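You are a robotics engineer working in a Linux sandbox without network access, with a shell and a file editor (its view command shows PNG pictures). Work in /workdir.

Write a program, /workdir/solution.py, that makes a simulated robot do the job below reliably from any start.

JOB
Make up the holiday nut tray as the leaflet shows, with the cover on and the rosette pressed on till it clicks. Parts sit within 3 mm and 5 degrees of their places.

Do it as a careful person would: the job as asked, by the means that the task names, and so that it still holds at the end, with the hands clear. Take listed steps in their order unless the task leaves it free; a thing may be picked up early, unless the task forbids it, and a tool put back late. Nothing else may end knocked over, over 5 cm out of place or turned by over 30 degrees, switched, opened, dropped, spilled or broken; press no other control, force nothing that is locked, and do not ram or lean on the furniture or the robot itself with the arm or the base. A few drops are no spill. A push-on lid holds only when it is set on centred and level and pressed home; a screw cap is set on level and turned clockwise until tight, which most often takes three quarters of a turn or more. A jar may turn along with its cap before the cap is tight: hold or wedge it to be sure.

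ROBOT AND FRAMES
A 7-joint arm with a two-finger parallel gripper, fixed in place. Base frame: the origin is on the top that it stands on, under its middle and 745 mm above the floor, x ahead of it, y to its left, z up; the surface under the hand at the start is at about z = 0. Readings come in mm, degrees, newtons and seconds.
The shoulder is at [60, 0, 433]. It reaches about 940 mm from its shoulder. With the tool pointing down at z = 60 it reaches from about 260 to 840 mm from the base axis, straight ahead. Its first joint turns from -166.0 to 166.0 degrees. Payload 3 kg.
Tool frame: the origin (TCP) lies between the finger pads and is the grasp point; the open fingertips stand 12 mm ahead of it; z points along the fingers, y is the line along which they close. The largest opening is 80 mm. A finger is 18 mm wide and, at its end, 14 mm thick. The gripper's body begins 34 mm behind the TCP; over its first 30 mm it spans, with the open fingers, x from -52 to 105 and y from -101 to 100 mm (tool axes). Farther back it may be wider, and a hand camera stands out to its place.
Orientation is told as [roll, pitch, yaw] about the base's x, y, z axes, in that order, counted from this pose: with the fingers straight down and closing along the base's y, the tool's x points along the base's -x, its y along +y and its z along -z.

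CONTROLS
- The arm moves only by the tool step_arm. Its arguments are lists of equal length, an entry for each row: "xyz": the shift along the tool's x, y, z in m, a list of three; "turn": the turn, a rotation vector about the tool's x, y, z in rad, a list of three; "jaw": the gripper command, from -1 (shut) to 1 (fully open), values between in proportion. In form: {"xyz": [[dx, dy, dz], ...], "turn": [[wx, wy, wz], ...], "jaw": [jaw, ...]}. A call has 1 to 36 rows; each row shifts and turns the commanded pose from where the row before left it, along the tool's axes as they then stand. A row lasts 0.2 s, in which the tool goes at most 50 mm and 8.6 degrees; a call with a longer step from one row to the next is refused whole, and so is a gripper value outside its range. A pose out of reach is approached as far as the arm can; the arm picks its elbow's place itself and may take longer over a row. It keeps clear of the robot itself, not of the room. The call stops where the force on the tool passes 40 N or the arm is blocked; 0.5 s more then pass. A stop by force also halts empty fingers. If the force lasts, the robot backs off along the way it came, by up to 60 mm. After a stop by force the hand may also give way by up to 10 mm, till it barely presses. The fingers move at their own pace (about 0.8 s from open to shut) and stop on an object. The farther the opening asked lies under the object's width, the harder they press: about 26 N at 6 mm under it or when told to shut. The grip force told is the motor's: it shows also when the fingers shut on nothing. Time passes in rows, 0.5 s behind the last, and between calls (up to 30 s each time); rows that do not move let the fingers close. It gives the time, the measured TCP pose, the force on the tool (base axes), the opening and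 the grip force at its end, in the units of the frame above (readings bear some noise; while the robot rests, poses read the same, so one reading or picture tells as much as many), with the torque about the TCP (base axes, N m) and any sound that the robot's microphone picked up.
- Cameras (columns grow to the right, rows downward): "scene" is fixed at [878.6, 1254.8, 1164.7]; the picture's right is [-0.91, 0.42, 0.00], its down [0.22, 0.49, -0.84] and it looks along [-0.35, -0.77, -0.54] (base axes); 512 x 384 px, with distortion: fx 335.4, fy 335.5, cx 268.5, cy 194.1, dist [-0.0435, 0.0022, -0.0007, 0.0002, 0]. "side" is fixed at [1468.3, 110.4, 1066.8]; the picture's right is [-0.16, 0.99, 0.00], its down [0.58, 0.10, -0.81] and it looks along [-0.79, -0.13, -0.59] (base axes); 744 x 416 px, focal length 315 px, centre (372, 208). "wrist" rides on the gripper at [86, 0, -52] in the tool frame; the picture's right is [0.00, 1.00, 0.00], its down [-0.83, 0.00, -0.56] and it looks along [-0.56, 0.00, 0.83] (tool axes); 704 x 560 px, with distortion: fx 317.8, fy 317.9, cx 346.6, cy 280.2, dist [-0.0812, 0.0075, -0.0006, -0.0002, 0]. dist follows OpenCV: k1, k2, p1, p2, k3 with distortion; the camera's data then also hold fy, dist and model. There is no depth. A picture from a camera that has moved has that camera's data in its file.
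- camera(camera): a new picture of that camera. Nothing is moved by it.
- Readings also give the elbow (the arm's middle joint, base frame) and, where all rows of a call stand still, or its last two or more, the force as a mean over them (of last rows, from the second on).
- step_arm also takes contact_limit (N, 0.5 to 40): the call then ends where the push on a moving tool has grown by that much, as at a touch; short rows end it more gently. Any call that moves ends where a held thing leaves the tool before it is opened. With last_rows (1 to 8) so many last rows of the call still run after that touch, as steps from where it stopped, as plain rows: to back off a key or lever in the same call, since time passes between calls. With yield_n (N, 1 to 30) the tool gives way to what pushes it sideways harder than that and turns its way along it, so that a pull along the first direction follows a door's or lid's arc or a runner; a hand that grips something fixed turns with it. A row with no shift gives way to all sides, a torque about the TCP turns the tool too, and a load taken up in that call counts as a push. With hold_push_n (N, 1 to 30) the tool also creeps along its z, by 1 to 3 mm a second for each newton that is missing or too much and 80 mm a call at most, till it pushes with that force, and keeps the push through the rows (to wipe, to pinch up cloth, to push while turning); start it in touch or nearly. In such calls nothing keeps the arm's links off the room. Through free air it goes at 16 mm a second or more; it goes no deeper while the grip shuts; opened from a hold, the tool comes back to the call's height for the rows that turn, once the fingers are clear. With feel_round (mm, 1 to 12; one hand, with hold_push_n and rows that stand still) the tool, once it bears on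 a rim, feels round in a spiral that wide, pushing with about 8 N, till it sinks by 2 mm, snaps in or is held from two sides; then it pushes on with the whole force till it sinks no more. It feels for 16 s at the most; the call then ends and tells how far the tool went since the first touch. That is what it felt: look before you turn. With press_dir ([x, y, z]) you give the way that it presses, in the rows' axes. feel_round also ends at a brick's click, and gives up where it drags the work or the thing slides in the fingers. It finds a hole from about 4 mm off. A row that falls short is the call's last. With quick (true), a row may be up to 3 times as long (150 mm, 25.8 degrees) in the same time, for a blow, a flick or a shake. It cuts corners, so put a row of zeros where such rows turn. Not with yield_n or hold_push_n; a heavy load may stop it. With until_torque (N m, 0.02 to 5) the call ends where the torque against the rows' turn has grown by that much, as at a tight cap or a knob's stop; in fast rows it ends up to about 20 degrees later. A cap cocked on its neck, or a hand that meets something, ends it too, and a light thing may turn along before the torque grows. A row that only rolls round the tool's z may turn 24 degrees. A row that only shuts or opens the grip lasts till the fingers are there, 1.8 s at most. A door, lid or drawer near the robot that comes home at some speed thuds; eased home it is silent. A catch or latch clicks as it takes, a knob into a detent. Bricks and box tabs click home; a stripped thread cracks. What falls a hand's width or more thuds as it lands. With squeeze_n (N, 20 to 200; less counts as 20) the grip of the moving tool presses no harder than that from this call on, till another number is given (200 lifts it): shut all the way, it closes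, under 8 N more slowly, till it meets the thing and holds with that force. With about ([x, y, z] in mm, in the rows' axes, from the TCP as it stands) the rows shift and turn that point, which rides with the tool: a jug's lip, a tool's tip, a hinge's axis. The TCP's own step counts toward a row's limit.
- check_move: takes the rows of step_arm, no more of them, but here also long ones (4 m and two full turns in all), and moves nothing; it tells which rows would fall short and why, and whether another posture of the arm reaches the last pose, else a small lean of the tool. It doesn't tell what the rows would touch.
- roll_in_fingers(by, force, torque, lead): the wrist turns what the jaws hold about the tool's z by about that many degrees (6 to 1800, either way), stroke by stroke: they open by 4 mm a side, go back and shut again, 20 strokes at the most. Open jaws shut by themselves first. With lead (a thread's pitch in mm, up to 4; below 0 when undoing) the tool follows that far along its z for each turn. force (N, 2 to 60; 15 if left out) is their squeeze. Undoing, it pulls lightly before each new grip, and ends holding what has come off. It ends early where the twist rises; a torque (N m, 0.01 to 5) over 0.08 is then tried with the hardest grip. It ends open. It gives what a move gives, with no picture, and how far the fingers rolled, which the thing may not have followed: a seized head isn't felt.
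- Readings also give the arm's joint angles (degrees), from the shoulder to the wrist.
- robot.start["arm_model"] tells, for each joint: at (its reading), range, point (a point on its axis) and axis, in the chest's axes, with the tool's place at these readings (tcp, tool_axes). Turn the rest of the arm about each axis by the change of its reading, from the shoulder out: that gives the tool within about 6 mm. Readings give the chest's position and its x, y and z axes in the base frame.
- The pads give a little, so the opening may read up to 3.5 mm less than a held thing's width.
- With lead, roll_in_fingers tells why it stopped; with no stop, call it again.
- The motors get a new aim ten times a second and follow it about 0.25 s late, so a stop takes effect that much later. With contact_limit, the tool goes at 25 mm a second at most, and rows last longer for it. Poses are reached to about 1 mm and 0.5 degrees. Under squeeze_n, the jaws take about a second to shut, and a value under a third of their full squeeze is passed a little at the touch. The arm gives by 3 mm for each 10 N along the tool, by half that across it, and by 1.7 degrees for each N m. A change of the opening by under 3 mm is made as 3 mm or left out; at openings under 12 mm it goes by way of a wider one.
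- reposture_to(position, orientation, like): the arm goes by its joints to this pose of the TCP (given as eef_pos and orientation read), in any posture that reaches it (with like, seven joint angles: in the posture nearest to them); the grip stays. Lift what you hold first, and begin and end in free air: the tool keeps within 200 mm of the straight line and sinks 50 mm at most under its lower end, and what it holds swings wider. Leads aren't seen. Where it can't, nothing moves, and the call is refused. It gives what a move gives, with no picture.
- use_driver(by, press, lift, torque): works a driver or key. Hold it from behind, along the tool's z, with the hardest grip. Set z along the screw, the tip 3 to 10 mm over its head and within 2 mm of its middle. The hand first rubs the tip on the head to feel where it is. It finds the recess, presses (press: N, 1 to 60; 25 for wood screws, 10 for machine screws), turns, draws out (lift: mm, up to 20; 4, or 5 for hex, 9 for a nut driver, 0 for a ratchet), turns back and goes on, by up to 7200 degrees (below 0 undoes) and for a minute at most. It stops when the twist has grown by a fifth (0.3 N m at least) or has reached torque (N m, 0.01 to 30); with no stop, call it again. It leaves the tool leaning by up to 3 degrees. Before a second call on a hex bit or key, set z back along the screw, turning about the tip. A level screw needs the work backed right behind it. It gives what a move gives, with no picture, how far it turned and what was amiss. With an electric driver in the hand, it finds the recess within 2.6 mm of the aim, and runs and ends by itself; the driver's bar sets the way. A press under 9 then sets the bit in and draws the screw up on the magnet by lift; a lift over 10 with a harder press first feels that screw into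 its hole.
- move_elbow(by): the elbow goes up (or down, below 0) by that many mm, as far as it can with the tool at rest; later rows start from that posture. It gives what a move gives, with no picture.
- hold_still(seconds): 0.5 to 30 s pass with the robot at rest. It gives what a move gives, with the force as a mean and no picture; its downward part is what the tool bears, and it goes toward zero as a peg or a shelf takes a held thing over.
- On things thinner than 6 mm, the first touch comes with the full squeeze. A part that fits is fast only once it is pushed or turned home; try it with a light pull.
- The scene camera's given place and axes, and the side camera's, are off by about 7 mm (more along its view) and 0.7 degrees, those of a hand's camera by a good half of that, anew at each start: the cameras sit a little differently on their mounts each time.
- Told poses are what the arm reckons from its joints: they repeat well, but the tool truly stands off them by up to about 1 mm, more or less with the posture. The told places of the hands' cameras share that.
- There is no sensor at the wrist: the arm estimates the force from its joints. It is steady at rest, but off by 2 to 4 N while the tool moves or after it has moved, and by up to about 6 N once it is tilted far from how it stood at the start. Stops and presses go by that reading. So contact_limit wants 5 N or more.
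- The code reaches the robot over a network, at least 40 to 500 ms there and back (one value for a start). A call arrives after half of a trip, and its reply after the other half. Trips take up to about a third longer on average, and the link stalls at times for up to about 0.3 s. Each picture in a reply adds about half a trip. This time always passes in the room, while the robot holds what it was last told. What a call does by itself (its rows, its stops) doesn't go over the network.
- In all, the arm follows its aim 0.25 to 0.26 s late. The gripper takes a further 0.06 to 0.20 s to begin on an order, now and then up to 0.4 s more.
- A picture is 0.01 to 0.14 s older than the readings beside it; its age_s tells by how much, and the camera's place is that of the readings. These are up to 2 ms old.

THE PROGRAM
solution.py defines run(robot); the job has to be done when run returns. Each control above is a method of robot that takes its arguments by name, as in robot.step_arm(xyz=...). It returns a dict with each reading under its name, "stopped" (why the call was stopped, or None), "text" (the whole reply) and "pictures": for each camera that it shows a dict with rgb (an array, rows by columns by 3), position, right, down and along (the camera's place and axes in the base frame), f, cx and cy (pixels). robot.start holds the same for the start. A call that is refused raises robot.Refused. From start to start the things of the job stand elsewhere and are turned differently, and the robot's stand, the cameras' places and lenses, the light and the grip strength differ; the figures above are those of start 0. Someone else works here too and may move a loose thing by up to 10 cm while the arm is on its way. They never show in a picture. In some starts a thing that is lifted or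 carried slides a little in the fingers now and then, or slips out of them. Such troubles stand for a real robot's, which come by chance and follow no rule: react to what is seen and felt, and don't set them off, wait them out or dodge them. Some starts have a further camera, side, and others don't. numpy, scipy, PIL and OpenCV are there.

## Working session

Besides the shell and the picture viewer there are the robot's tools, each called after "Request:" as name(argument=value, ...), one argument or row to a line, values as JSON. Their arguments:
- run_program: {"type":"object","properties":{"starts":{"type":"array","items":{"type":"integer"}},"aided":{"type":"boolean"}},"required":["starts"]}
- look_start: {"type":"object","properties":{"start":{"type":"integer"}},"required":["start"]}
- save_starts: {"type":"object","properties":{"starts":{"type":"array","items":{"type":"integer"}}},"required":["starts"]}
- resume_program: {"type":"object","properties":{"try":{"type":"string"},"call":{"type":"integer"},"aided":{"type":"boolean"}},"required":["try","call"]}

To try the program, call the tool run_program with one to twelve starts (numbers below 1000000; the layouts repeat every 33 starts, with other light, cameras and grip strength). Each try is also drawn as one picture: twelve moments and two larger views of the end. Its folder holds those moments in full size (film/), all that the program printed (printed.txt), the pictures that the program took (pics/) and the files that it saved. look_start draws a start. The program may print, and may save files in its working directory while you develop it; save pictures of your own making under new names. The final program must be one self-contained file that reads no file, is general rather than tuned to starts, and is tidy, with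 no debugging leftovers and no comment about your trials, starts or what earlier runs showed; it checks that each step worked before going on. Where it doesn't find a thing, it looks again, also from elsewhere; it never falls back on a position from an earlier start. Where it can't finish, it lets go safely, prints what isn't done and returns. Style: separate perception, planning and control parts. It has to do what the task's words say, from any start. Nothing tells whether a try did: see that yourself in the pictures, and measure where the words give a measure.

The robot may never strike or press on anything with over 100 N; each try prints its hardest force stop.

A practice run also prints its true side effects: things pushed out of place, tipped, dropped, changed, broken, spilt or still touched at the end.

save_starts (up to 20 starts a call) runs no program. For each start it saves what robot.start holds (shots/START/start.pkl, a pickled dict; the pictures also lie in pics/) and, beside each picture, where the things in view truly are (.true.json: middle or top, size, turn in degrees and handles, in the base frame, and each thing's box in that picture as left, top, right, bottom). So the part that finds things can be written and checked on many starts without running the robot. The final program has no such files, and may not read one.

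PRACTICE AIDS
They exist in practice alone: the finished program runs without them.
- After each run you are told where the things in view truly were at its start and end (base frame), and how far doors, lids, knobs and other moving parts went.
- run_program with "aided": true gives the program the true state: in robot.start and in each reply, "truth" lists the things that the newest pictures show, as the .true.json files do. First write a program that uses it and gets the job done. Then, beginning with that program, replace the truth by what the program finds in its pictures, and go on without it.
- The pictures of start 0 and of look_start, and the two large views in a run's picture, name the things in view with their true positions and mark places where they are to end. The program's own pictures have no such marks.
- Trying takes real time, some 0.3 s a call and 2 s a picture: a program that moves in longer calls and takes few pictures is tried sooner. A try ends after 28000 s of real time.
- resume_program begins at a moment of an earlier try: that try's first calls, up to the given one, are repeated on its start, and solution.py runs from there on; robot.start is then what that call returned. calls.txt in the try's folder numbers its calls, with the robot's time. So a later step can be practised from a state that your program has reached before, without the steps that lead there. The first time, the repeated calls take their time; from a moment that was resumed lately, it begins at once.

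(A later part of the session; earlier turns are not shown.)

```bash
cd /workdir; ls runs | tail -16; tail -40 solution.py; for r in $(ls runs | grep '^027' | head -2); do echo == $r; W=150 ./ev $r 0 9999 'check|  fit|plan|stock' | head -40; done
```

```text
023_start6
024_start51
024_start58
024_start68
024_start73
024_start80
024_start85
025_start51
025_start68
025_start73
025_start80
026_start51
026_start73
027_start51
027_start6
027_start68
_init=Job.__init__
def _init2(s,r): _init(s,r); _S['job']=s
Job.__init__=_init2
def _judge(T):
    tr=[t for t in T if t['name']=='marble tray']
    if not tr: return 'JUDGE no tray'
    tr=tr[0]; P=shift(*tr['centre'][:2])@turn(z=tr['yaw']); out=[]; worst=0
    for st in leaflet_steps():
        want=moved(P@st.seat,[0,0,Part(st.kind,st.variety,P).height/2]) if st.kind!='cover' else moved(P,[0,0,48])
        c=[t for t in T if t['name'].split()[-1]==st.kind and (st.kind not in('cup','divider') or _COL.get(t['name'].split()[0],t['name'].split()[0])==st.variety)]
        d=min([length(want-t['centre']) for t in c],default=99); worst=max(worst,d)
        if d>2.2: out.append('%s %.1f'%(name(st),d))
    return 'JUDGE %s worst %.1f %s'%('OK' if worst<3 else 'BAD',worst,', '.join(out))
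def _final(robot):
    T=robot.camera(camera='wrist').get('truth') if 'truth' in robot.start else None
    r=_judge(T) if T else ''; _ev(r); return r
_run=run
def run(robot):
    t0=_time.process_time()
    try: _run(_Robot(robot))
    except Exception:
        import traceback; _print(traceback.format_exc()[-900:])
    _print(_final(robot))
    j=_S['job']; _LOG['cast']=j.camera.cast; _LOG['seat']=j.camera.seat; _LOG['correction']=j.camera.correction
    _pk.dump(_LOG,open('log.pkl','wb')); open('events.txt','w').write('\n'.join(_LOG['events'])+'\n')
    _print('calls',_S['n'],'pics',len(_LOG['views']),'cpu %.0f'%(_time.process_time()-t0))
#RESUME
_hv=Job.hover; _seen=set(); _TH=[4]
def _hover(s,step):
    t=_hv(s,step); _TH[0]=4
    if id(s.held) not in _seen:
        _seen.add(id(s.held)); k=len(_seen)
        if k%2: t=t@shift(3.2,0,0); _TH[0]=14; _ev('INJECT along, release')
        else: t=t@shift(2.5,0,0)@turn(z=1); _ev('INJECT along+yaw')
    return t
Job.hover=_hover
def _all(s):
    s.persist(s.get_bearings); s.persist(s.make_room,40)
    for i in range(4): s.carry_out(i)
Job.do_all=_all
== 027_start51
 90.3 #55 hand long divider q0.81 [0.95,0,0.67] slid [-0.1,0.1,0,0,0,0] doubt [0.1,0.1,0.5,0.1,0.1,0.1] err[1,0.3,0] tilt 0.2/0 dyaw 0.1 gap 2.2
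 90.3 #55 INJECT along,release
 92.0 #57 stop row 30: contact [463,29.1,61.2] F [0.6,-0.3,2.2] gap 2.2
 107.5 #60 stop row 3: contact [463.1,30.3,47.3] F [1.5,-1.5,1] gap 2.2
 115.2 #65 SITS long divider 22.8 q0.88 [0.88] shown0.88 [0,0,11.2,0,-6.7,0] err[-3.9,-4.8,0.2] tilt 6.7/7 dyaw 0.2
 121.0 #68 SITS long divider 22.6 q0.93 [0.93] shown1.85 [0,0.5,11.1,0,-6.6,0.1] err[-3.2,-4.4,0.4] tilt 6.6/7 dyaw 0.3
 121.0 #68 PRINT The long divider does not sit right.
 135.4 #80 hand long divider q0.80 [0.93,0,0.67] slid [-1.4,0.2,0,0,0,0] doubt [0.1,0.1,0.5,0.1,0.1,0.1] err[1,0.9,0.3] tilt 0.3/0 dyaw 0.0 gap 2.4
 152.5 #85 stop row 10: contact [461.4,28.5,35.9] F [-0.3,-2,2.6] gap 2.4
 161.5 #90 SITS long divider 0.6 q0.91 [0.91] shown0.83 [0,0,0.4,0,-0.1,0] err[0.3,-0.7,0.5] tilt 0.1/0 dyaw 0.2
 178.6 #102 hand long divider q0.82 [0.97,0,0.67] slid [1.3,0.4,0,0,0,-0.1] doubt [0.1,0.1,0.5,0.1,0.1,0.1] err[0.5,0.6,-0.3] tilt 0.1/1 dyaw 0.1 gap 
 178.6 #102 INJECT along+yaw
 196.5 #108 stop row 4: the force on the tool passed its limit at 40 N (the readings are from af [421.1,69.7,46.3] F [0.4,-0.3,1] gap 2.2
 201.6 #111 stop row 17: contact [416.4,77.2,58.4] F [-0.3,0,0.8] gap 2.2
 208.2 #112 PRESS finger_force: 38.6 joint angles: [12.5,35.3,-4.8,152.4,-20.4,-8.6,-15.4] elbow: [305,47.1,644] joints allow a turn about the tool's 
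 208.2 #112 PRINT Setback: the long divider caught on the way into its place.
 208.2 #113 stop row 2: the force on the tool passed its limit at 52 N (the readings are from af [417.8,76.8,46.1] F [0.8,1.3,0.2] gap 2.4
 209.3 #113 PRINT Setback: the long divider could not be brought over its place.
 211.2 #114 PRINT Setback: the long divider could not be brought over its place.
 212.0 #115 PRINT Setback: the long divider could not be brought over its place.
 212.9 #116 PRINT Setback: the long divider could not be brought over its place.
 213.7 #117 PRINT Setback: the long divider could not be brought over its place.
 218.4 #121 stop row 12: contact [586.4,126.1,44.8] F [1.2,-3.3,0.4] gap 2.2
 226.3 #127 recognise long divider False 1 [579.1,132,18.8] err[21.1,20,12.8] tilt 0.1/113 dyaw 1.9
 226.3 #127 PRINT The long divider is not where it was; looking for it.
 238.4 #136 recognise long divider False 3 [579.1,132,18.8] err[21.1,20,12.8] tilt 0.1/113 dyaw 1.9
 249.6 #142 recognise long divider False 5 [579.1,132,18.8] err[21.1,20,12.8] tilt 0.1/113 dyaw 1.9
 290.6 #176 recognise long divider False 11 [579.1,132,18.8] err[21.1,20,12.8] tilt 0.1/113 dyaw 1.9
 290.6 #176 PRINT Setback: the long divider was not found.
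 299.9 #181 recognise long divider False 1 [579.1,132,18.8] err[21.1,20,12.8] tilt 0.1/113 dyaw 1.9
 299.9 #181 PRINT The long divider is not where it was; looking for it.
 311.9 #190 recognise long divider False 3 [579.1,132,18.8] err[21.1,20,12.8] tilt 0.1/113 dyaw 1.9
 323.0 #196 recognise long divider False 5 [579.1,132,18.8] err[21.1,20,12.8] tilt 0.1/113 dyaw 1.9
 364.0 #230 recognise long divider False 11 [579.1,132,18.8] err[21.1,20,12.8] tilt 0.1/113 dyaw 1.9
 364.0 #230 PRINT Setback: the long divider was not found.
 374.4 #235 recognise long divider False 1 [579.1,132,18.8] err[21.1,20,12.8] tilt 0.1/113 dyaw 1.9
 374.4 #235 PRINT The long divider is not where it was; looking for it.
 386.4 #244 recognise long divider False 3 [579.1,132,18.8] err[21.1,20,12.8] tilt 0.1/113 dyaw 1.9
 397.8 #250 recognise long divider False 5 [579.1,132,18.8] err[21.1,20,12.8] tilt 0.1/113 dyaw 1.9
 438.7 #284 recognise long divider False 11 [579.1,132,18.8] err[21.1,20,12.8] tilt 0.1/113 dyaw 1.9
== 027_start6
 82.4 #55 hand long divider q0.76 [0.86,0,0.67] slid [-0.2,0.8,0,0,0,0.4] doubt [0.1,0.1,0.5,0.1,0.1,0.1] err[-0.7,0.3,0.4] tilt 0.2/0 dyaw 0.2 gap 2.
 82.4 #55 INJECT along,release
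 99.0 #60 stop row 5: contact [483.1,-15.3,45.2] F [-2.6,0.2,3.3] gap 2.6
 106.9 #65 SITS long divider 20.7 q0.88 [0.88] shown0.88 [0.1,0,10.2,0,-6.1,0] err[-5.3,-4.2,-0.5] tilt 6.1/7 dyaw -0.1
 112.4 #68 SITS long divider 22.8 q0.91 [0.91] shown1.85 [0,0.5,11.3,0,-6.6,-0.1] err[-4.6,-4.5,0.4] tilt 6.6/7 dyaw -0.1
 112.4 #68 PRINT The long divider does not sit right.
 116.0 #72 recognise long divider True 1 [523.2,28.8,19] err[31.2,33.8,-17] tilt 0.7/7 dyaw -0.3
 129.5 #84 hand long divider q0.39 [0.35,0.82,0] slid [0,0.7,0,0,0,0.4] doubt [3,0.1,0.5,0.1,0.1,0.1] err[31.1,34.1,-17.1] tilt 0.3/7 dyaw 0.4 gap 3.0
 155.0 #94 SITS long divider 22.4 q0.75 [0.75] shown0.83 [-0.5,0,7.6,0,8.5,0] err[30.1,32.4,-6.1] tilt 8.6/8 dyaw -0.2
 160.6 #97 SITS long divider 21.6 q0.70 [0.7] shown1.82 [-1.9,0.6,8.3,0,7.7,0] err[29.8,31.3,-6] tilt 7.7/8 dyaw -0.0
 160.6 #97 PRINT The long divider does not sit right.
 173.8 #109 hand long divider q0.40 [0.81,0,0] slid [0,0.9,0,0,0,0] doubt [3,0.1,0.5,0.1,0.1,0.1] err[27,30.4,0.2] tilt 0.1/1 dyaw -0.1 gap 2.6
 190.5 #114 stop row 4: contact [480.8,-17.2,45.8] F [-1.7,0,0.1] gap 2.6
 202.8 #118 PRESS finger_force: 27.4 joint angles: [-10,37,0.5,142.6,-40.1,0.3,-16.5] elbow: [312.1,-44,636] joints allow a turn about the tool's z of
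 202.8 #118 PRINT Setback: the long divider caught on the way into its place.
 204.4 #119 PRINT Setback: the long divider could not be brought over its place.
 205.4 #120 PRINT Setback: the long divider could not be brought over its place.
 206.2 #121 PRINT Setback: the long divider could not be brought over its place.
 207.0 #122 PRINT Setback: the long divider could not be brought over its place.
 207.8 #123 PRINT Setback: the long divider could not be brought over its place.
 210.1 #127 stop row 15: contact [477,-21.1,52.1] F [-2,1.2,0.3] gap 2.6
 218.1 #133 recognise long divider True 1 [457.8,-40.4,25.1] err[1.8,2.6,-13.9] tilt 0.9/8 dyaw -0.2
 230.7 #145 hand long divider q0.63 [0.42,0.83,0.62] slid [-0.8,-0.2,0,0,0,0.8] doubt [0.1,0.1,0.5,0.1,0.1,0.1] err[0.9,0.5,-13.9] tilt 0.2/8 dyaw 0.7
 256.4 #155 SITS long divider 24.5 q0.89 [0.89] shown0.80 [0.1,0,11.7,0,7.4,0] err[0.5,0.7,1] tilt 7.4/7 dyaw 0.9
 261.9 #158 SITS long divider 20.0 q0.74 [0.74] shown1.76 [-0.1,0.4,10.5,0,5.5,0] err[1,0.2,-0.6] tilt 5.5/7 dyaw 1.0
 261.9 #158 PRINT The long divider does not sit right.
 274.8 #170 hand long divider q0.75 [0.82,0,0.67] slid [-1.2,0.8,0.1,0,0,-0.1] doubt [0.1,0.1,0.5,0.1,0.1,0.1] err[-0.2,0.1,-0.6] tilt 0.2/1 dyaw -0.1
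 300.7 #180 SITS long divider 0.2 q0.89 [0.89] shown0.85 [0,0,-0.6,0,0.1,0] err[-1.6,0.3,-0.2] tilt 0.1/0 dyaw -0.1
 316.1 #192 hand long divider q0.82 [0.97,0,0.67] slid [-1.2,0.8,0,0,0,-0.1] doubt [0.1,0.1,0.5,0.1,0.1,0.1] err[-1.1,0.1,0.3] tilt 0.0/0 dyaw -0.1 ga
 316.1 #192 INJECT along+yaw
 325.4 #196 stop row 23: contact [441.1,22.5,57.6] F [-2.8,-0.4,0] gap 2.6
 333.6 #199 stop row 18: contact [434.1,30.6,56.5] F [-1.5,0.9,1.5] gap 2.6
 340.4 #200 PRESS finger_force: 27.8 joint angles: [0.1,36.8,-6.5,145.6,-57.4,-4.9,4.3] elbow: [314.9,-9.1,637.1] joints allow a turn about the tool's
 340.4 #200 PRINT Setback: the long divider caught on the way into its place.
 342.0 #201 PRINT Setback: the long divider could not be brought over its place.
 343.0 #202 PRINT Setback: the long divider could not be brought over its place.
 343.8 #203 PRINT Setback: the long divider could not be brought over its place.
 344.6 #204 PRINT Setback: the long divider could not be brought over its place.
 345.4 #205 PRINT Setback: the long divider could not be brought over its place.
 349.8 #209 stop row 16: contact [586.6,124.5,33.1] F [-2.2,0.2,0.9] gap 2.6
```

```bash
cd /workdir; cat src/10_vision.py
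```

```text
# =============================================================================
# Perception: pictures, colours and fitting a shape's edges to them
# =============================================================================

MARGIN = 48                         # pixels added round a picture when its lens is straightened


def ramp(values, low, high):
    return np.clip((values - low) / (high - low), 0, 1).astype(np.float32)


def told_pose(picture):
    """The camera's pose as the robot reckons it."""
    axes = np.transpose([picture["right"], picture["down"], picture["along"]])
    pose = shift(*picture["position"])
    pose[:3, :3] = Rotation.from_matrix(axes).as_matrix()
    return pose


def colour_cast(rgb):
    """The camera's tint, from the bright and nearly grey pixels of a picture."""
    pixels = np.log(cv2.resize(rgb, None, fx=0.2, fy=0.2, interpolation=cv2.INTER_AREA) + 6.0)
    pixels = pixels.reshape(-1, 3)
    tint = pixels - pixels[:, [1]]
    usable = (pixels[:, 1] > np.log(70)) & (pixels.max(axis=1) < np.log(245))
    cast = np.array([0.02, 0.0, -0.04])
    for width in (0.14, 0.10, 0.07, 0.05):
        grey = usable & (length(tint - cast) < width)
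        if grey.any():
            cast = np.median(tint[grey], axis=0)
    return cast


class Camera:
    """The wrist camera's lens, tint and seat on the hand."""

    def __init__(self, picture, tool):
        self.seat = inverse(tool) @ told_pose(picture)
        self.correction = np.eye(4)             # its true pose in the frame of its told pose
        self.calibrated = False
        self.cast = colour_cast(picture["rgb"])
        height, width = picture["rgb"].shape[:2]
        self.focal = float(picture["f"])
        self.centre = np.array([picture["cx"], picture["cy"]]) + MARGIN
        lens = np.array([[picture["f"], 0, picture["cx"]],
                         [0, picture.get("fy", picture["f"]), picture["cy"]], [0, 0, 1]])
        straight = np.array([[self.focal, 0, self.centre[0]],
                             [0, self.focal, self.centre[1]], [0, 0, 1]])
        self.size = (width + 2 * MARGIN, height + 2 * MARGIN)
        self.source = cv2.initUndistortRectifyMap(lens, np.array(picture.get("dist", [0.0] * 5)),
                                                  None, straight, self.size, cv2.CV_32FC1)
        x, y = self.source
        self.covered = (x > 1) & (x < width - 2) & (y > 1) & (y < height - 2)

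    @property
    def mount(self):
        """Its true pose in the tool frame."""
        return self.seat @ self.correction


class View:
    """One picture of the wrist camera, freed of the lens's distortion."""

    def __init__(self, camera, picture, opening):
        self.camera, self.told, self.opening = camera, told_pose(picture), opening
        self.rgb = cv2.remap(np.ascontiguousarray(picture["rgb"]), *camera.source,
                             cv2.INTER_CUBIC, borderMode=cv2.BORDER_REPLICATE)
        self.smooth = cv2.GaussianBlur(self.rgb.astype(np.float32), (0, 0), 0.7)
        self.colours = {}               # maps that have been made, in bytes to save memory

    @property
    def pose(self):
        return self.told @ self.camera.correction

    @property
    def tool(self):
        return self.told @ inverse(self.camera.seat)

    def project(self, points):
        """The pixels of points in the base frame, and their depths."""
        local = moved(inverse(self.pose), points)
        depth = local[..., 2]
        pixels = local[..., :2] / np.maximum(depth, 5)[..., None]
        return pixels * self.camera.focal + self.camera.centre, depth

    def paint(self, mask, points, value, grow):
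        """Fills the outline of these points, grown by some pixels, in a mask."""
        pixels, depth = self.project(points)
        if np.any(depth > 5):
            hull = cv2.convexHull(np.round(pixels).astype(np.int32))
            cv2.fillConvexPoly(mask, hull, value)
            cv2.polylines(mask, [hull], True, value, 2 * grow + 1)

    def clear(self, covers=BASE_BLOCKS):
        """The pixels that neither the hand nor these sets of points hide."""
        mask = self.camera.covered.astype(np.uint8)
        boxes = hand_boxes(self.opening)[:8]
        for box in boxes:
            self.paint(mask, moved(self.tool, box_corners([box])), 0,
                       3 if self.camera.calibrated else 26)
        for points in covers:
            self.paint(mask, points[self.project(points)[1] > 5], 0, 2)
        return mask

    def colour(self, name, pixels):
        """How much these pixels look like the named colour, from 0 to 1."""
        if name not in self.colours:
            logs = np.log(self.smooth + 6) - self.camera.cast.astype(np.float32)
            red, green, blue = cv2.split(logs)
            likeness = 255 * COLOURS[name](red - green, blue - green, (red + green + blue) / 3)
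            self.colours[name] = likeness if name == "glass" else np.round(likeness).astype(np.uint8)
        return sample(self.colours[name], pixels) / np.float32(255)


def darker(light, size):
    """By how much each pixel is darker than the light surfaces near it."""
    small = cv2.resize(light, None, fx=0.25, fy=0.25, interpolation=cv2.INTER_AREA)
    window = np.ones((size // 4, size // 4), np.uint8)
    small = cv2.blur(cv2.morphologyEx(small, cv2.MORPH_CLOSE, window), window.shape)
    return cv2.resize(small, light.shape[::-1]) - light


# Each takes log(red / green), log(blue / green) and the log of the brightness.
COLOURS = {
    "red": lambda r, b, light: ramp(r - np.abs(b) * np.where(b < 0, 1.1, 0.8), 0.16, 0.48),
    "blue": lambda r, b, light: ramp(b - r, 0.14, 0.42) * ramp(b, 0.06, 0.2) * ramp(r, 0.14, 0.02),
    "green": lambda r, b, light: ramp(-r, 0.04, 0.24) * ramp(b, 0.1, -0.04) * ramp(b - r, -0.2, 0),
    "purple": lambda r, b, light: ramp(b, 0.1, 0.34) * ramp(r, 0.04, 0.18) * ramp(b - r, -0.25, -0.05),
    "gold": lambda r, b, light: ramp(-b, 0.3, 0.56) * ramp(r + b, 0.0, -0.2),
    "brown": lambda r, b, light: (ramp(r - b, 0.06, 0.26) * ramp(r + 0.8 * b, -0.06, 0.04)
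                                  * ramp(r, 0.62, 0.45) * ramp(darker(light, 100), 0.1, 0.45)),
    "white": lambda r, b, light: ramp(darker(light, 120), 0.75, 0.25) * ramp(np.hypot(r, b), 0.24, 0.13),
    "cream": lambda r, b, light: ramp(r - b, 0.015, 0.05) * ramp(r - b, 0.22, 0.14) * ramp(light, 4, 4.4),
    "glass": lambda r, b, light: cv2.GaussianBlur(6 * (b - r), (0, 0), 1.0),
}


def sample(image, pixels):
    pixels = pixels.astype(np.float32)
    return cv2.remap(image, pixels[..., 0], pixels[..., 1], cv2.INTER_LINEAR)


class Edges:
    """Points along a shape's edges. One shows where just one of its two faces is in sight.

    The roughness tells how far the real outline strays from them.
    """

    def __init__(self, groups, roughness=0.0):
        self.roughness = roughness
        self.point, self.along, self.outward, self.face, self.other_face = (
            np.concatenate(column) for column in zip(*groups))


def edge(start, end, face, other_face, spacing, outward=None):
    count = max(1, round(length(end - start) / spacing))
    points = start + ((np.arange(count) + 0.5) / count)[:, None] * (end - start)
    outward = face + other_face if outward is None else outward
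    return (points, *(np.tile(vector, (count, 1))
                      for vector in (unit(end - start), outward, face, other_face)))


def swept(loops, spacing, hollow=False):
    """The edges of a solid given by anticlockwise loops of corners, from its foot up.

    The loops of a hollow solid go on over its top and down its inside.
    """
    loops = np.array(loops, float)
    above, ahead = np.roll(loops, -1, axis=0), np.roll(loops, -1, axis=1)
    faces = unit(np.cross(ahead - loops, above - loops))
    below = np.roll(faces, 1, axis=0)
    if not hollow:
        faces[-1], below[0] = UP, -UP
    groups = []
    for level, corner in np.ndindex(loops.shape[:2]):
        here = level, corner
        groups.append(edge(loops[here], ahead[here], faces[here], below[here], spacing))
        if not hollow and level < len(loops) - 1:
            groups.append(edge(loops[here], above[here], faces[here],
                               faces[level, corner - 1], spacing))
    return groups


def lathed(profile, spacing, count=40):
    return swept([ring(radius, z, count) for radius, z in profile], spacing)


def mouth(radius, middle, count=40):
    """The edge of a round opening in a top face."""
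    loop = ring(radius, 0, count)
    return [edge(loop[i - 1] + middle, loop[i] + middle, UP, 0 * UP, 100, -loop[i]) for i in range(count)]


def line_loop(loop, spacing):
    """A line that shows from all sides."""
    loop = np.array(loop, float)
    groups = []
    for start, end in zip(np.roll(loop, 1, axis=0), loop):
        outward = np.cross(unit(end - start), UP)
        groups.append(edge(start, end, UP, -UP, spacing, outward + UP / 7))
    return groups


class Matches:
    """Where a picture shows the edges of a posed shape, across each edge in pixels."""

    def __init__(self, view, clear, edges, pose, colour, reach):
        sight = moved(inverse(pose), view.pose[:3, 3]) - edges.point
        shows = ((sight * edges.face).sum(axis=1) > 0) != ((sight * edges.other_face).sum(axis=1) > 0)
        points = moved(pose, edges.point[shows])
        pixels, depth = view.project(points)
        along = view.project(points + edges.along[shows] @ pose[:3, :3].T)[0] - pixels
        outward = view.project(points + unit(edges.outward[shows]) @ pose[:3, :3].T)[0] - pixels
        normal = unit(along[:, ::-1] * [1, -1])
        normal *= np.sign((normal * outward).sum(axis=1))[:, None]
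        seen = (depth > 20) & (length(along) * depth > 0.25 * view.camera.focal)
        if seen.any():
            probes = pixels[:, None] + np.array([-3, 3])[:, None] * normal[:, None]
            seen &= sample(clear, probes).min(axis=1) > 0
        self.share = seen.sum() / max(1, shows.sum())
        self.points, self.pixels, self.normal = points[seen], pixels[seen], normal[seen]
        self.offset = self.strength = np.zeros(seen.sum())
        self.gradient = np.zeros((seen.sum(), 3))
        self.blur = 1.0
        if seen.any():
            self.gradient = np.stack([((view.project(self.points + 0.1 * axis)[0] - self.pixels)
                                       * self.normal).sum(axis=1) / 0.1 for axis in np.eye(3)], 1)
            scale = view.camera.focal / depth[seen].mean()
            self.blur += edges.roughness * scale
            self.search(view, clear, colour, max(1.5 + self.blur, reach * scale), scale)

    def search(self, view, clear, colour, reach, scale):
        """Finds where the colour ends, then the steepest change of the picture next to that.

        With no colour any change counts; "rim" stands for a thin gold line behind glass.
        """
        steps = np.arange(-np.ceil(reach) - 4, np.ceil(reach) + 4.1, 0.5)
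        lines = self.pixels[:, None] + steps[:, None] * self.normal[:, None]
        rgb = sample(view.smooth, lines)
        sharp = length(ndimage.gaussian_filter1d(rgb, 1.5, axis=1, order=1))
        if colour is None:
            mark = 18 * sharp / (length(rgb) + 30)
        elif colour == "rim":
            width = max(2.5, 1.8 * scale)
            tint = view.colour("glass", lines)
            sharp = ndimage.gaussian_filter1d(tint, width, axis=1, order=2, truncate=6) * width ** 2
            mark = 2.5 * (sharp - width * np.abs(ndimage.gaussian_filter1d(tint, width, axis=1, order=1)))
        else:
            mark = -7 * ndimage.gaussian_filter1d(view.colour(colour, lines), 2, axis=1, order=1)
        mark[:, :8] = mark[:, -8:] = 0
        mark *= ndimage.minimum_filter1d(sample(clear, lines), 7, axis=1)
        best = (np.tanh(1.5 * mark) * np.exp(-0.5 * (steps / reach) ** 2)).argmax(axis=1)
        rows = np.arange(len(best))
        self.strength = ramp(mark[rows, best], 0.08, 0.3)
        best = np.clip(best, 4, len(steps) - 5)
        best += sharp[rows[:, None], best[:, None] + np.arange(-3, 4)].argmax(axis=1) - 3
        before, peak, after = (sharp[rows, best + i] for i in (-1, 0, 1))
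        bend = np.minimum(before - 2 * peak + after, -1e-6)
        self.offset = steps[best] + 0.5 * np.clip(0.5 * (before - after) / bend, -1, 1)

    def slopes(self, frame):
        """How the edges move in the picture for each mm and degree that they move in a frame."""
        gradient = self.gradient @ frame[:3, :3]
        return np.hstack([gradient, np.radians(np.cross(moved(inverse(frame), self.points), gradient))])

    def hits(self):
        """For each edge point, how clearly the picture has an edge right there."""
        slack = 0.2 + self.blur + 0.35 * length(self.gradient)
        return self.strength * (np.abs(self.offset) < slack)


def motion(step):
    return shift(*step[:3]) @ turn(*step[3:])


def motion_of(pose):
    return np.r_[pose[:3, 3], turn_vector(pose)]


def robust_step(slopes, offsets, strength, prior, spread):
    """The step that explains most of the offsets, and how closely it is known."""
    step = np.zeros(len(spread))
    scale = max(0.7, np.sqrt(np.average(offsets ** 2, weights=strength + 1e-6)))
    for shrink in (1.5, 1, 0.7, 0.5, 0.35, 0.35):
        misses = (offsets - slopes @ step) / max(0.7, scale * shrink)
        weights = 0.5 * strength / (1 + misses ** 2) ** 2
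        normal = slopes.T @ (slopes * weights[:, None]) + np.diag(1 / spread ** 2)
        step = np.linalg.solve(normal, slopes.T @ (weights * offsets) + prior / spread ** 2)
    return step, np.sqrt(np.diag(np.linalg.inv(normal)))


class Fit:
    """A shape's pose fitted to pictures, with how much of it they show and bear out.

    The shape is a list of (edges, colour inside them). The spread tells by how many mm
    and degrees, along and about its own axes, the pose may be off the given one.
    """

    def __init__(self, shape, pose, sights, spread, reaches=(6, 3, 1.5, 0.5), pivot=0.0):
        anchor = pose @ shift(z=pivot)
        self.pose, self.doubt = pose, np.array(spread, float)
        for reach in reaches:
            frame = self.pose @ shift(z=pivot)
            found = self.match(shape, sights, reach)
            if not any(len(m.points) for m in found):
                break
            step, self.doubt = robust_step(
                np.vstack([m.slopes(frame) / m.blur for m in found]),
                np.concatenate([m.offset / m.blur for m in found]),
                np.concatenate([m.strength for m in found]), motion_of(inverse(frame) @ anchor),
                np.array(spread, float))
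            self.pose = frame @ motion(step) @ shift(z=-pivot)
        self.found = self.match(shape, sights, 0.5)
        hits = [np.concatenate([m.hits() for m in self.found[i::len(shape)]] + [[]])
                for i in range(len(shape))]
        self.scores = [h.sum() / (len(h) + 2) for h in hits]
        self.quality = np.mean([score for score, h in zip(self.scores, hits) if len(h) > 3] or 0)
        self.shown = sum(m.share for m in self.found) / len(shape)

    def match(self, shape, sights, reach):
        return [Matches(view, clear, edges, self.pose, colour, reach)
                for view, clear in sights for edges, colour in shape]
```

```bash
cd /workdir; cat src/20_detect.py; sed -n 68,78p src/50_job.py; cat dev/ed.py
```

```text
# =============================================================================
# Perception: how the parts look, and finding them
# =============================================================================

FRAME_TOP = 34.0                    # the top of the tray's wooden frame
FRAME = Edges(swept([corners(TRAY_OUTSIDE, TRAY_FLOOR), corners(TRAY_OUTSIDE, FRAME_TOP),
                     corners(TRAY_INSIDE, FRAME_TOP), corners(TRAY_INSIDE, TRAY_FLOOR)], 3, True))
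KNOB = Edges(lathed([(KNOB_RADIUS, COVER_HEIGHT), (KNOB_RADIUS, KNOB_TOP)], 1.5, 24))
PIVOT = {"tray": 25.0, "divider": 11.0, "cup": 30.0, "cover": 50.0, "rosette": 12.0}
MARBLE_TINT = (-0.01, 0.0, 0.012)
GOOD_FIT = {"tray": 0.55, "divider": 0.5, "cup": 0.55, "cover": 0.55, "rosette": 0.55}


@functools.cache
def looks(kind, variety, seated=False):
    """A part's edges, each set with the colour that lies inside it.

    Down on the tray the foot of a part is hidden or lost in shadow, and is left out.
    """
    if kind == "tray":
        return [(FRAME, "brown")]
    if kind == "divider":
        half = (DIVIDER_LENGTH[variety] / 2, DIVIDER_THICKNESS / 2)
        box = [corners(half, 0), corners(half, DIVIDER_HEIGHT)]
        lengthwise = [e for e in swept(box, 3) if abs(e[1][0, 0]) > 0.5]
        if seated:
            return [(Edges(e for e in lengthwise if e[0][0, 2] > 1), "gold")]
        return [(Edges(lengthwise), "gold"),
                *((Edges(e for e in swept(box, 0.8) if side * e[0][:, 0].mean() > 1), "gold")
                  for side in (1, -1))]
    if kind == "cup":
        wall = [e for e in lathed(CUP_PROFILE, 4) if not seated or e[0][:, 2].min() > 22.5]
        return [(Edges(wall), None if variety == "white" else variety),
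                (Edges(mouth(CUP_MOUTH, CUP_HEIGHT * UP)), variety)]
    if kind == "cover":
        box = Edges(swept([corners(COVER_HALF, 0), corners(COVER_HALF, COVER_HEIGHT)], 3))
        rim = Edges(line_loop(corners(COVER_HALF, 2.6), 3))
        return [(KNOB, "gold"), (box, "glass")] + ([] if seated else [(rim, "rim")])
    return [(Edges(lathed(ROSETTE_PROFILE, 3, 64), 0.6), "red")]


def full_tray_looks(tray, cups):
    """The frame and the cups' mouths, which show through the cover's glass without their colours."""
    middles = [moved(inverse(tray.pose) @ cup.pose, CUP_HEIGHT * UP) for cup in cups]
    outline = swept([corners(TRAY_OUTSIDE, TRAY_FLOOR), corners(TRAY_OUTSIDE, FRAME_TOP)], 3)
    mouths = [e for middle in middles for e in mouth(CUP_MOUTH, middle, 24)]
    return [(Edges(outline), None), (Edges(mouths), None)]


def fit_part(part, pose, sights, slack, lean=None, sink=None, shape=None):
    """Fits a part that may be off this pose by slack (mm), lean (degrees) and sink (mm)."""
    lean = {"tray": 0.05, "divider": 3, "cover": 1}.get(part.kind, 12) if lean is None else lean
    sink = (0.7 if part.kind == "tray" else 6) if sink is None else sink
    spread = [slack, slack, sink, lean, lean, 0.01 if part.is_round else slack / 1.5]
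    reaches = [reach for reach in (14, 10, 7, 5, 3.5) if reach <= slack] + [2.5, 1.5, 0.5]
    return Fit(shape or looks(part.kind, part.variety), pose, sights, spread, reaches, PIVOT[part.kind])


def showing(sights, point, border=0):
    """Those of the sights that have this point in their picture."""
    chosen = []
    for view, clear in sights:
        pixel, depth = view.project(point)
        if depth > 20 and np.all((pixel > -border) & (pixel < np.add(view.camera.size, border))):
            chosen.append((view, clear))
    return chosen


class Mosaic:
    """The pictures' maps of some colours, laid over each other on a level plane."""

    def __init__(self, sights, area, z, cell, colours):
        self.origin, self.cell = np.array(area[0], float), cell
        x, y = np.meshgrid(*(np.arange(low, high, cell, dtype=np.float32) for low, high in zip(*area)))
        points = np.dstack([x, y, np.full_like(x, z)])
        sums, weights = {name: np.zeros_like(x) for name in colours}, np.full_like(x, 0.02)
        for view, clear in sights:
            pixels, depth = view.project(points)
            steepness = (view.pose[2, 3] - z) / length(points - view.pose[:3, 3])
            weight = sample(clear, pixels) * (depth > 20) * ramp(steepness, 0.3, 0.9)
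            weights += weight
            for name in colours:
                sums[name] += weight * view.colour(name, pixels)
        self.colours = {name: total / weights for name, total in sums.items()}

    def peaks(self, name, pattern, size, yaws, least, count):
        """The level poses at which a pattern of the named colour shows best.

        The pattern gives, for points (x, y), zones with the weight that the colour has in each.
        """
        image = self.colours[name]
        steps = np.arange(-(size // self.cell), size // self.cell + 1) * self.cell
        grid = np.dstack([*np.meshgrid(steps, steps), np.zeros((len(steps),) * 2)])
        best, best_yaw = np.full(image.shape, -9, np.float32), np.zeros(image.shape)
        for yaw in yaws:
            local = moved(turn(z=-yaw), grid)
            kernel = sum(weight * zone / zone.sum() for zone, weight in pattern(local[..., 0], local[..., 1]))
            score = cv2.filter2D(image, -1, kernel.astype(np.float32), borderType=cv2.BORDER_CONSTANT)
            best_yaw[score > best] = yaw
            best = np.maximum(best, score)
        tops = np.argwhere((best == ndimage.maximum_filter(best, int(25 / self.cell))) & (best > least))
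        tops = sorted(map(tuple, tops), key=lambda top: -best[top])[:count]
        return [shift(*(self.origin + self.cell * np.array(top[::-1]))) @ turn(z=best_yaw[top])
                for top in tops]


def between(values, low, high):
    return (values >= low) & (values < high)


def frame_pattern(x, y):
    out = np.maximum(abs(x) - TRAY_OUTSIDE[0], abs(y) - TRAY_OUTSIDE[1])
    sides = [between(out, -11, 2) & side for side in (x > 85, x < -85, y > 75, y < -75)]
    return [(side, 0.25) for side in sides] + [(between(out, -45, -22), -0.8), (between(out, 12, 28), -0.5)]


def strip_pattern(x, y):
    along = abs(x) < DIVIDER_LENGTH["short"] / 2 + 4
    return [(along & (abs(y) < 3), 1), (along & between(abs(y), 17, 22), -0.5)]


def cup_pattern(x, y):
    radius = np.hypot(x, y)
    return [(between(radius, 19.5, 24.5), 1), (radius < 16, -1)]


def spot_pattern(size):
    return lambda x, y: [(np.hypot(x, y) < 0.85 * size, 1), (between(np.hypot(x, y), size + 7, size + 16), -1)]


def cover_fits(cover, spot, sights):
    """The cover round a knob seen at this spot, turned as its glass shows."""
    knob = Fit([(KNOB, "gold")], spot, sights, [8, 8, 6, 0.1, 0.1, 0.01], (8, 5, 3, 1.5, 0.5), KNOB_TOP)
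    if knob.quality < 0.5:
        return []
    outline = looks("cover", "")[1:]

    def support(yaw):
        found = [Matches(view, clear, edges, knob.pose @ turn(z=yaw), colour, 2.5)
                 for view, clear in sights for edges, colour in outline]
        return sum((m.strength * (np.abs(m.offset) < 2.5 * length(m.gradient))).sum() for m in found)

    yaw = max(range(0, 180, 3), key=support)
    return [fit_part(cover, knob.pose @ turn(z=yaw + quarter), sights, 4) for quarter in (0, 90)]


def divider_fit(spot, sights):
    """The divider along a gold strip seen at this spot, long or short as its ends show."""
    line = Fit(looks("divider", "short")[:1], spot, sights, [0.01, 10, 1, 1, 1, 6],
               (10, 7, 5, 3.5, 2.5, 1.5), PIVOT["divider"]).pose
    steps = np.arange(-160.0, 161.0)
    points = moved(line, np.c_[steps, 0 * steps, 0 * steps + 17])
    gold, seen = np.zeros((2, len(steps)))
    for view, clear in sights:
        pixels, depth = view.project(points[None])
        weight = (sample(clear, pixels) * (depth > 20) / depth ** 2)[0]
        gold += weight * view.colour("gold", pixels)[0]
        seen += weight
    gold /= np.maximum(seen, 1e-12)

    def contrast(choice):
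        beyond = np.abs(steps - choice[1]) - DIVIDER_LENGTH[choice[0]] / 2
        return (gold[between(beyond, -20, 0)].mean() - gold[between(beyond, 0, 12)].mean())

    variety, offset = max(itertools.product(DIVIDER_LENGTH, range(-45, 46)), key=contrast)
    return variety, fit_part(Part("divider", variety, line), line @ shift(offset), sights, 3, 0.5, 0.5)


def candidates(kind, varieties, sights, area, floor=BOARD_TOP):
    """Fits of parts of this kind that stand on a floor of about this height, the surest first."""
    if kind == "divider":
        mosaic = Mosaic(sights, area, floor + 12, 3, ["gold"])
        tries = [("", spot) for spot in mosaic.peaks("gold", strip_pattern, 96, range(0, 180, 3), 0.2, 8)]
    elif kind == "cup":
        mosaic, floor = Mosaic(sights, area, floor + 33, 2, varieties), floor - 3
        tries = [(variety, spot) for variety in varieties
                 for spot in mosaic.peaks(variety, cup_pattern, 26, [0], 0.2, 12)]
    elif kind == "rosette":
        mosaic, floor = Mosaic(sights, area, floor + 9, 2, ["red"]), floor - 3
        tries = [("", spot) for spot in mosaic.peaks("red", spot_pattern(ROSETTE_RADIUS), 38, [0], 0.25, 5)]
    else:
        mosaic = Mosaic(sights, area, floor + 54, 2, ["gold"])
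        tries = [("", spot) for spot in mosaic.peaks("gold", spot_pattern(KNOB_RADIUS), 26, [0], 0.3, 4)]
    found = []
    for variety, spot in tries:
        pose = spot @ shift(z=floor)
        part = Part(kind, variety, pose)
        near = showing(sights, part.middle, 60 if kind == "divider" else 0)
        if kind == "cover":
            found += [("", fit) for fit in cover_fits(part, pose, near)]
        elif kind == "divider":
            found.append(divider_fit(pose, near))
        else:
            found.append((variety, fit_part(part, pose, near, 7)))
    return sorted((pair for pair in found if pair[0] in varieties), key=lambda pair: -pair[1].quality)


def fallen_fits(part, sights, area, is_free):
    """Fits of a round part that may lie any way up, and on top of others."""
    colour = {"white": "cream", "": "red"}.get(part.variety, part.variety)
    heights = part.height / 2 + np.array([5, 25, 45])
    middles = [spot[:3, 3] + z * UP for z in heights for spot
               in Mosaic(sights, area, z, 3, [colour]).peaks(colour, spot_pattern(22), 39, [0], 0.2, 4)]
    turns = [turn(z=yaw) @ turn(y=lean) for lean, count in ((0, 1), (38, 6), (84, 10), (140, 6), (180, 1))
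             for yaw in np.arange(count) * 360 / count]
    fits = []
    for middle in filter(is_free, middles):
        near = sorted(showing(sights, middle), key=lambda sight: length(sight[0].pose[:3, 3] - middle))
        rough = [Fit(looks(part.kind, part.variety), shift(*middle) @ lie @ shift(z=-part.height / 2), near[:3],
                     [9, 9, 9, 14, 14, 0.01], (10, 6, 3.5), part.height / 2) for lie in turns]
        rough.sort(key=lambda fit: -fit.quality)
        fits += [fit_part(part, fit.pose, near[:4], 4) for fit in rough[:3]]
    return fits


def find_tray(sights, area):
    """The tray's pose, or None. Each picture is fitted alone: the camera's seat may be off."""
    tray, best, best_support = Part("tray", "", np.eye(4)), None, 0.45
    mosaic = Mosaic(sights, area, 26, 4, ["brown"])
    for spot in mosaic.peaks("brown", frame_pattern, 180, range(0, 180, 4), 0.15, 3):
        for pose in (spot, spot @ turn(z=90)):
            fits = [fit_part(tray, pose, [sight], 14, sink=0.3 if sight[0].camera.calibrated else 8)
                    for sight in showing(sights, pose[:3, 3], 80)]
            supports = [fit.shown * fit.quality ** 2 for fit in fits]
            if sum(supports) > best_support:
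                best, best_support = fits[np.argmax(supports)].pose, sum(supports)
    return None if best is None else levelled(best)


def facing_leaflet(pose, leaflet):
    """The tray's pose or its half turn, so that its far row is the one toward the leaflet."""
    away = pose[:3, 3] - SHOULDER if leaflet is None else leaflet[0][:3, 1]
    return pose if pose[:2, 1] @ away[:2] > 0 else pose @ turn(z=180)


def calibrate(camera, close, wide, tray):
    """Finds the camera's true seat from pictures of the tray taken from several sides.

    Fails, and changes nothing, where the close pictures do not agree on the tray's place.
    """
    views, before = close + wide, camera.correction
    masks = [view.clear() for view in views]
    spread = np.r_[[6] * 3, [0.8] * 3, 20, 20, 0.01, 0.01, 0.01, 5,
                   np.tile([0.4, 0.4, 0.4, 0.06, 0.06, 0.06], len(views))]
    for reach in (12, 8, 5, 3, 2, 1, 0.5):
        found = [Matches(view, mask, FRAME, tray.pose, "brown", reach)
                 for view, mask in zip(views, masks)]
        rows = []
        for i, (view, matches) in enumerate(zip(views, found)):
            row = np.zeros((len(matches.points), len(spread)))
            row[:, :6] = row[:, 12 + 6 * i:18 + 6 * i] = -matches.slopes(view.pose)
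            row[:, 6:12] = matches.slopes(tray.pose)
            rows.append(row)
        prior = np.zeros(len(spread))
        prior[:6] = motion_of(inverse(camera.correction))
        step, _ = robust_step(np.vstack(rows), np.concatenate([m.offset for m in found]),
                              np.concatenate([m.strength for m in found]), prior, spread)
        camera.correction = camera.correction @ motion(step[:6])
        tray.pose = tray.pose @ motion(step[6:12])
    camera.calibrated = sum(m.hits().sum() > 0.5 * max(50, len(m.points)) for m in found[:len(close)]) >= 3
    if not camera.calibrated:
        camera.correction = before
    return camera.calibrated


def balance_white(camera, views, tray):
    """Takes the camera's tint from the empty tray's marble."""
    marble = moved(tray.pose, np.vstack([rectangle((x, x), TRAY_FLOOR, 4) for x in (20, 35, 50)]))
    samples = []
    for view in views:
        pixels = view.project(marble[None])[0]
        rgb = sample(view.smooth, pixels)[sample(view.clear(), pixels) > 0]
        samples.append(rgb[rgb.max(axis=1) < 245])
    logs = np.log(np.vstack(samples) + 6)
    if len(logs) > 100:
        camera.cast = np.median(logs - logs[:, [1]], axis=0) - MARBLE_TINT


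def raised_points(sights):
    """Points well above the table that two pictures agree on."""
    sift, marks, points = cv2.SIFT_create(1500), [], [np.zeros((0, 3))]
    for view, clear in sights:
        keys, codes = sift.detectAndCompute(cv2.cvtColor(view.rgb, cv2.COLOR_RGB2GRAY), clear)
        if len(keys) > 10:
            slopes = (np.array([key.pt for key in keys]) - view.camera.centre) / view.camera.focal
            rays = unit(np.c_[slopes, np.ones(len(keys))]) @ view.pose[:3, :3].T
            marks.append((view.pose[:3, 3], rays, codes))
    for (eye, rays, codes), (other_eye, other_rays, other_codes) in itertools.combinations(marks, 2):
        pairs = [(best.queryIdx, best.trainIdx) for best, second
                 in cv2.BFMatcher().knnMatch(codes, other_codes, 2) if best.distance < 0.8 * second.distance]
        if pairs:
            a, b = rays[np.array(pairs)[:, 0]], other_rays[np.array(pairs)[:, 1]]
            cross, base = np.cross(a, b), other_eye - eye
            square = (cross ** 2).sum(axis=1) + 1e-9
            reach = (np.cross(base, b) * cross).sum(axis=1) / square
            good = (np.abs(unit(cross) @ base) < 3) & (square > 0.01) & between(reach, 80, 1000)
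            points.append((eye + reach[:, None] * a)[good])
    points = np.vstack(points)
    return points[between(points[:, 2], 45, 300)]


def find_leaflet(sights):
    """The leaning sheet's pose (x along its foot, y up its face) and width, or None."""
    points = raised_points(sights)
    if len(points) < 12:
        return None
    best, pose = np.zeros((0, 3)), None
    for yaw in np.arange(0, 360, 0.5):
        lean = turn(z=yaw) @ turn(x=90 - LEAFLET_LEAN)
        local = moved(inverse(lean), points)
        level = local[(np.abs(local[:, 2] - local[:, [2]]) < 4).sum(axis=1).argmax(), 2]
        on_sheet = local[np.abs(local[:, 2] - level) < 4]
        if len(on_sheet) > len(best):
            best, pose = on_sheet, lean
    if len(best) < 12:
        return None
    low, high = np.sort(best[:, 0])[[1, -2]]
    level = np.median(best[:, 2])
    foot = -level * np.tan(np.radians(LEAFLET_LEAN))
    width = max(LEAFLET_SIZE[0], 2 * LEAFLET_SIZE[0] - (high - low))
    return pose @ shift((low + high) / 2, foot, level), width
                raise Setback(f"the arm was stopped: {stopped}")
        return False

    def rise(self):
        """Takes the hand, and what it holds, straight up out from among the parts."""
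        if self.held is not None:
            goal = raised(self.held, self.arm.aim, self.hold, CARRY_BOTTOM + 25)
        else:
            goal = shift(z=max(0.0, 130 - self.arm.aim[2, 3])) @ self.arm.aim
        self.straight(goal, 15)

def sub(f,a,b):
    f='/workdir/src/'+f; s=open(f).read(); assert s.count(a)==1,(f,s.count(a),a[:60]); open(f,'w').write(s.replace(a,b,1))
def cut(f,start,end,new):
    f='/workdir/src/'+f; s=open(f).read(); i=s.index(start); j=s.index(end,i) if end else len(s); open(f,'w').write(s[:i]+new+s[j:])
H,V,D,E,P,C,J='00_head.py 10_vision.py 20_detect.py 25_eyes.py 30_planning.py 40_control.py 50_job.py'.split()
```

```bash
cd /workdir; ls runs/027_start51/pics | sed -n 1,30p | tr '\n' ' '
```

```text
000_scene.json 000_scene.png 000_side.json 000_side.png 000_wrist.json 000_wrist.png 005_wrist.json 005_wrist.png 008_wrist.json 008_wrist.png 012_wrist.json 012_wrist.png 015_wrist.json 015_wrist.png 019_wrist.json 019_wrist.png 022_wrist.json 022_wrist.png 026_wrist.json 026_wrist.png 029_wrist.json 029_wrist.png 033_wrist.json 033_wrist.png 036_wrist.json 036_wrist.png 040_wrist.json 040_wrist.png 044_wrist.json 044_wrist.png 
```

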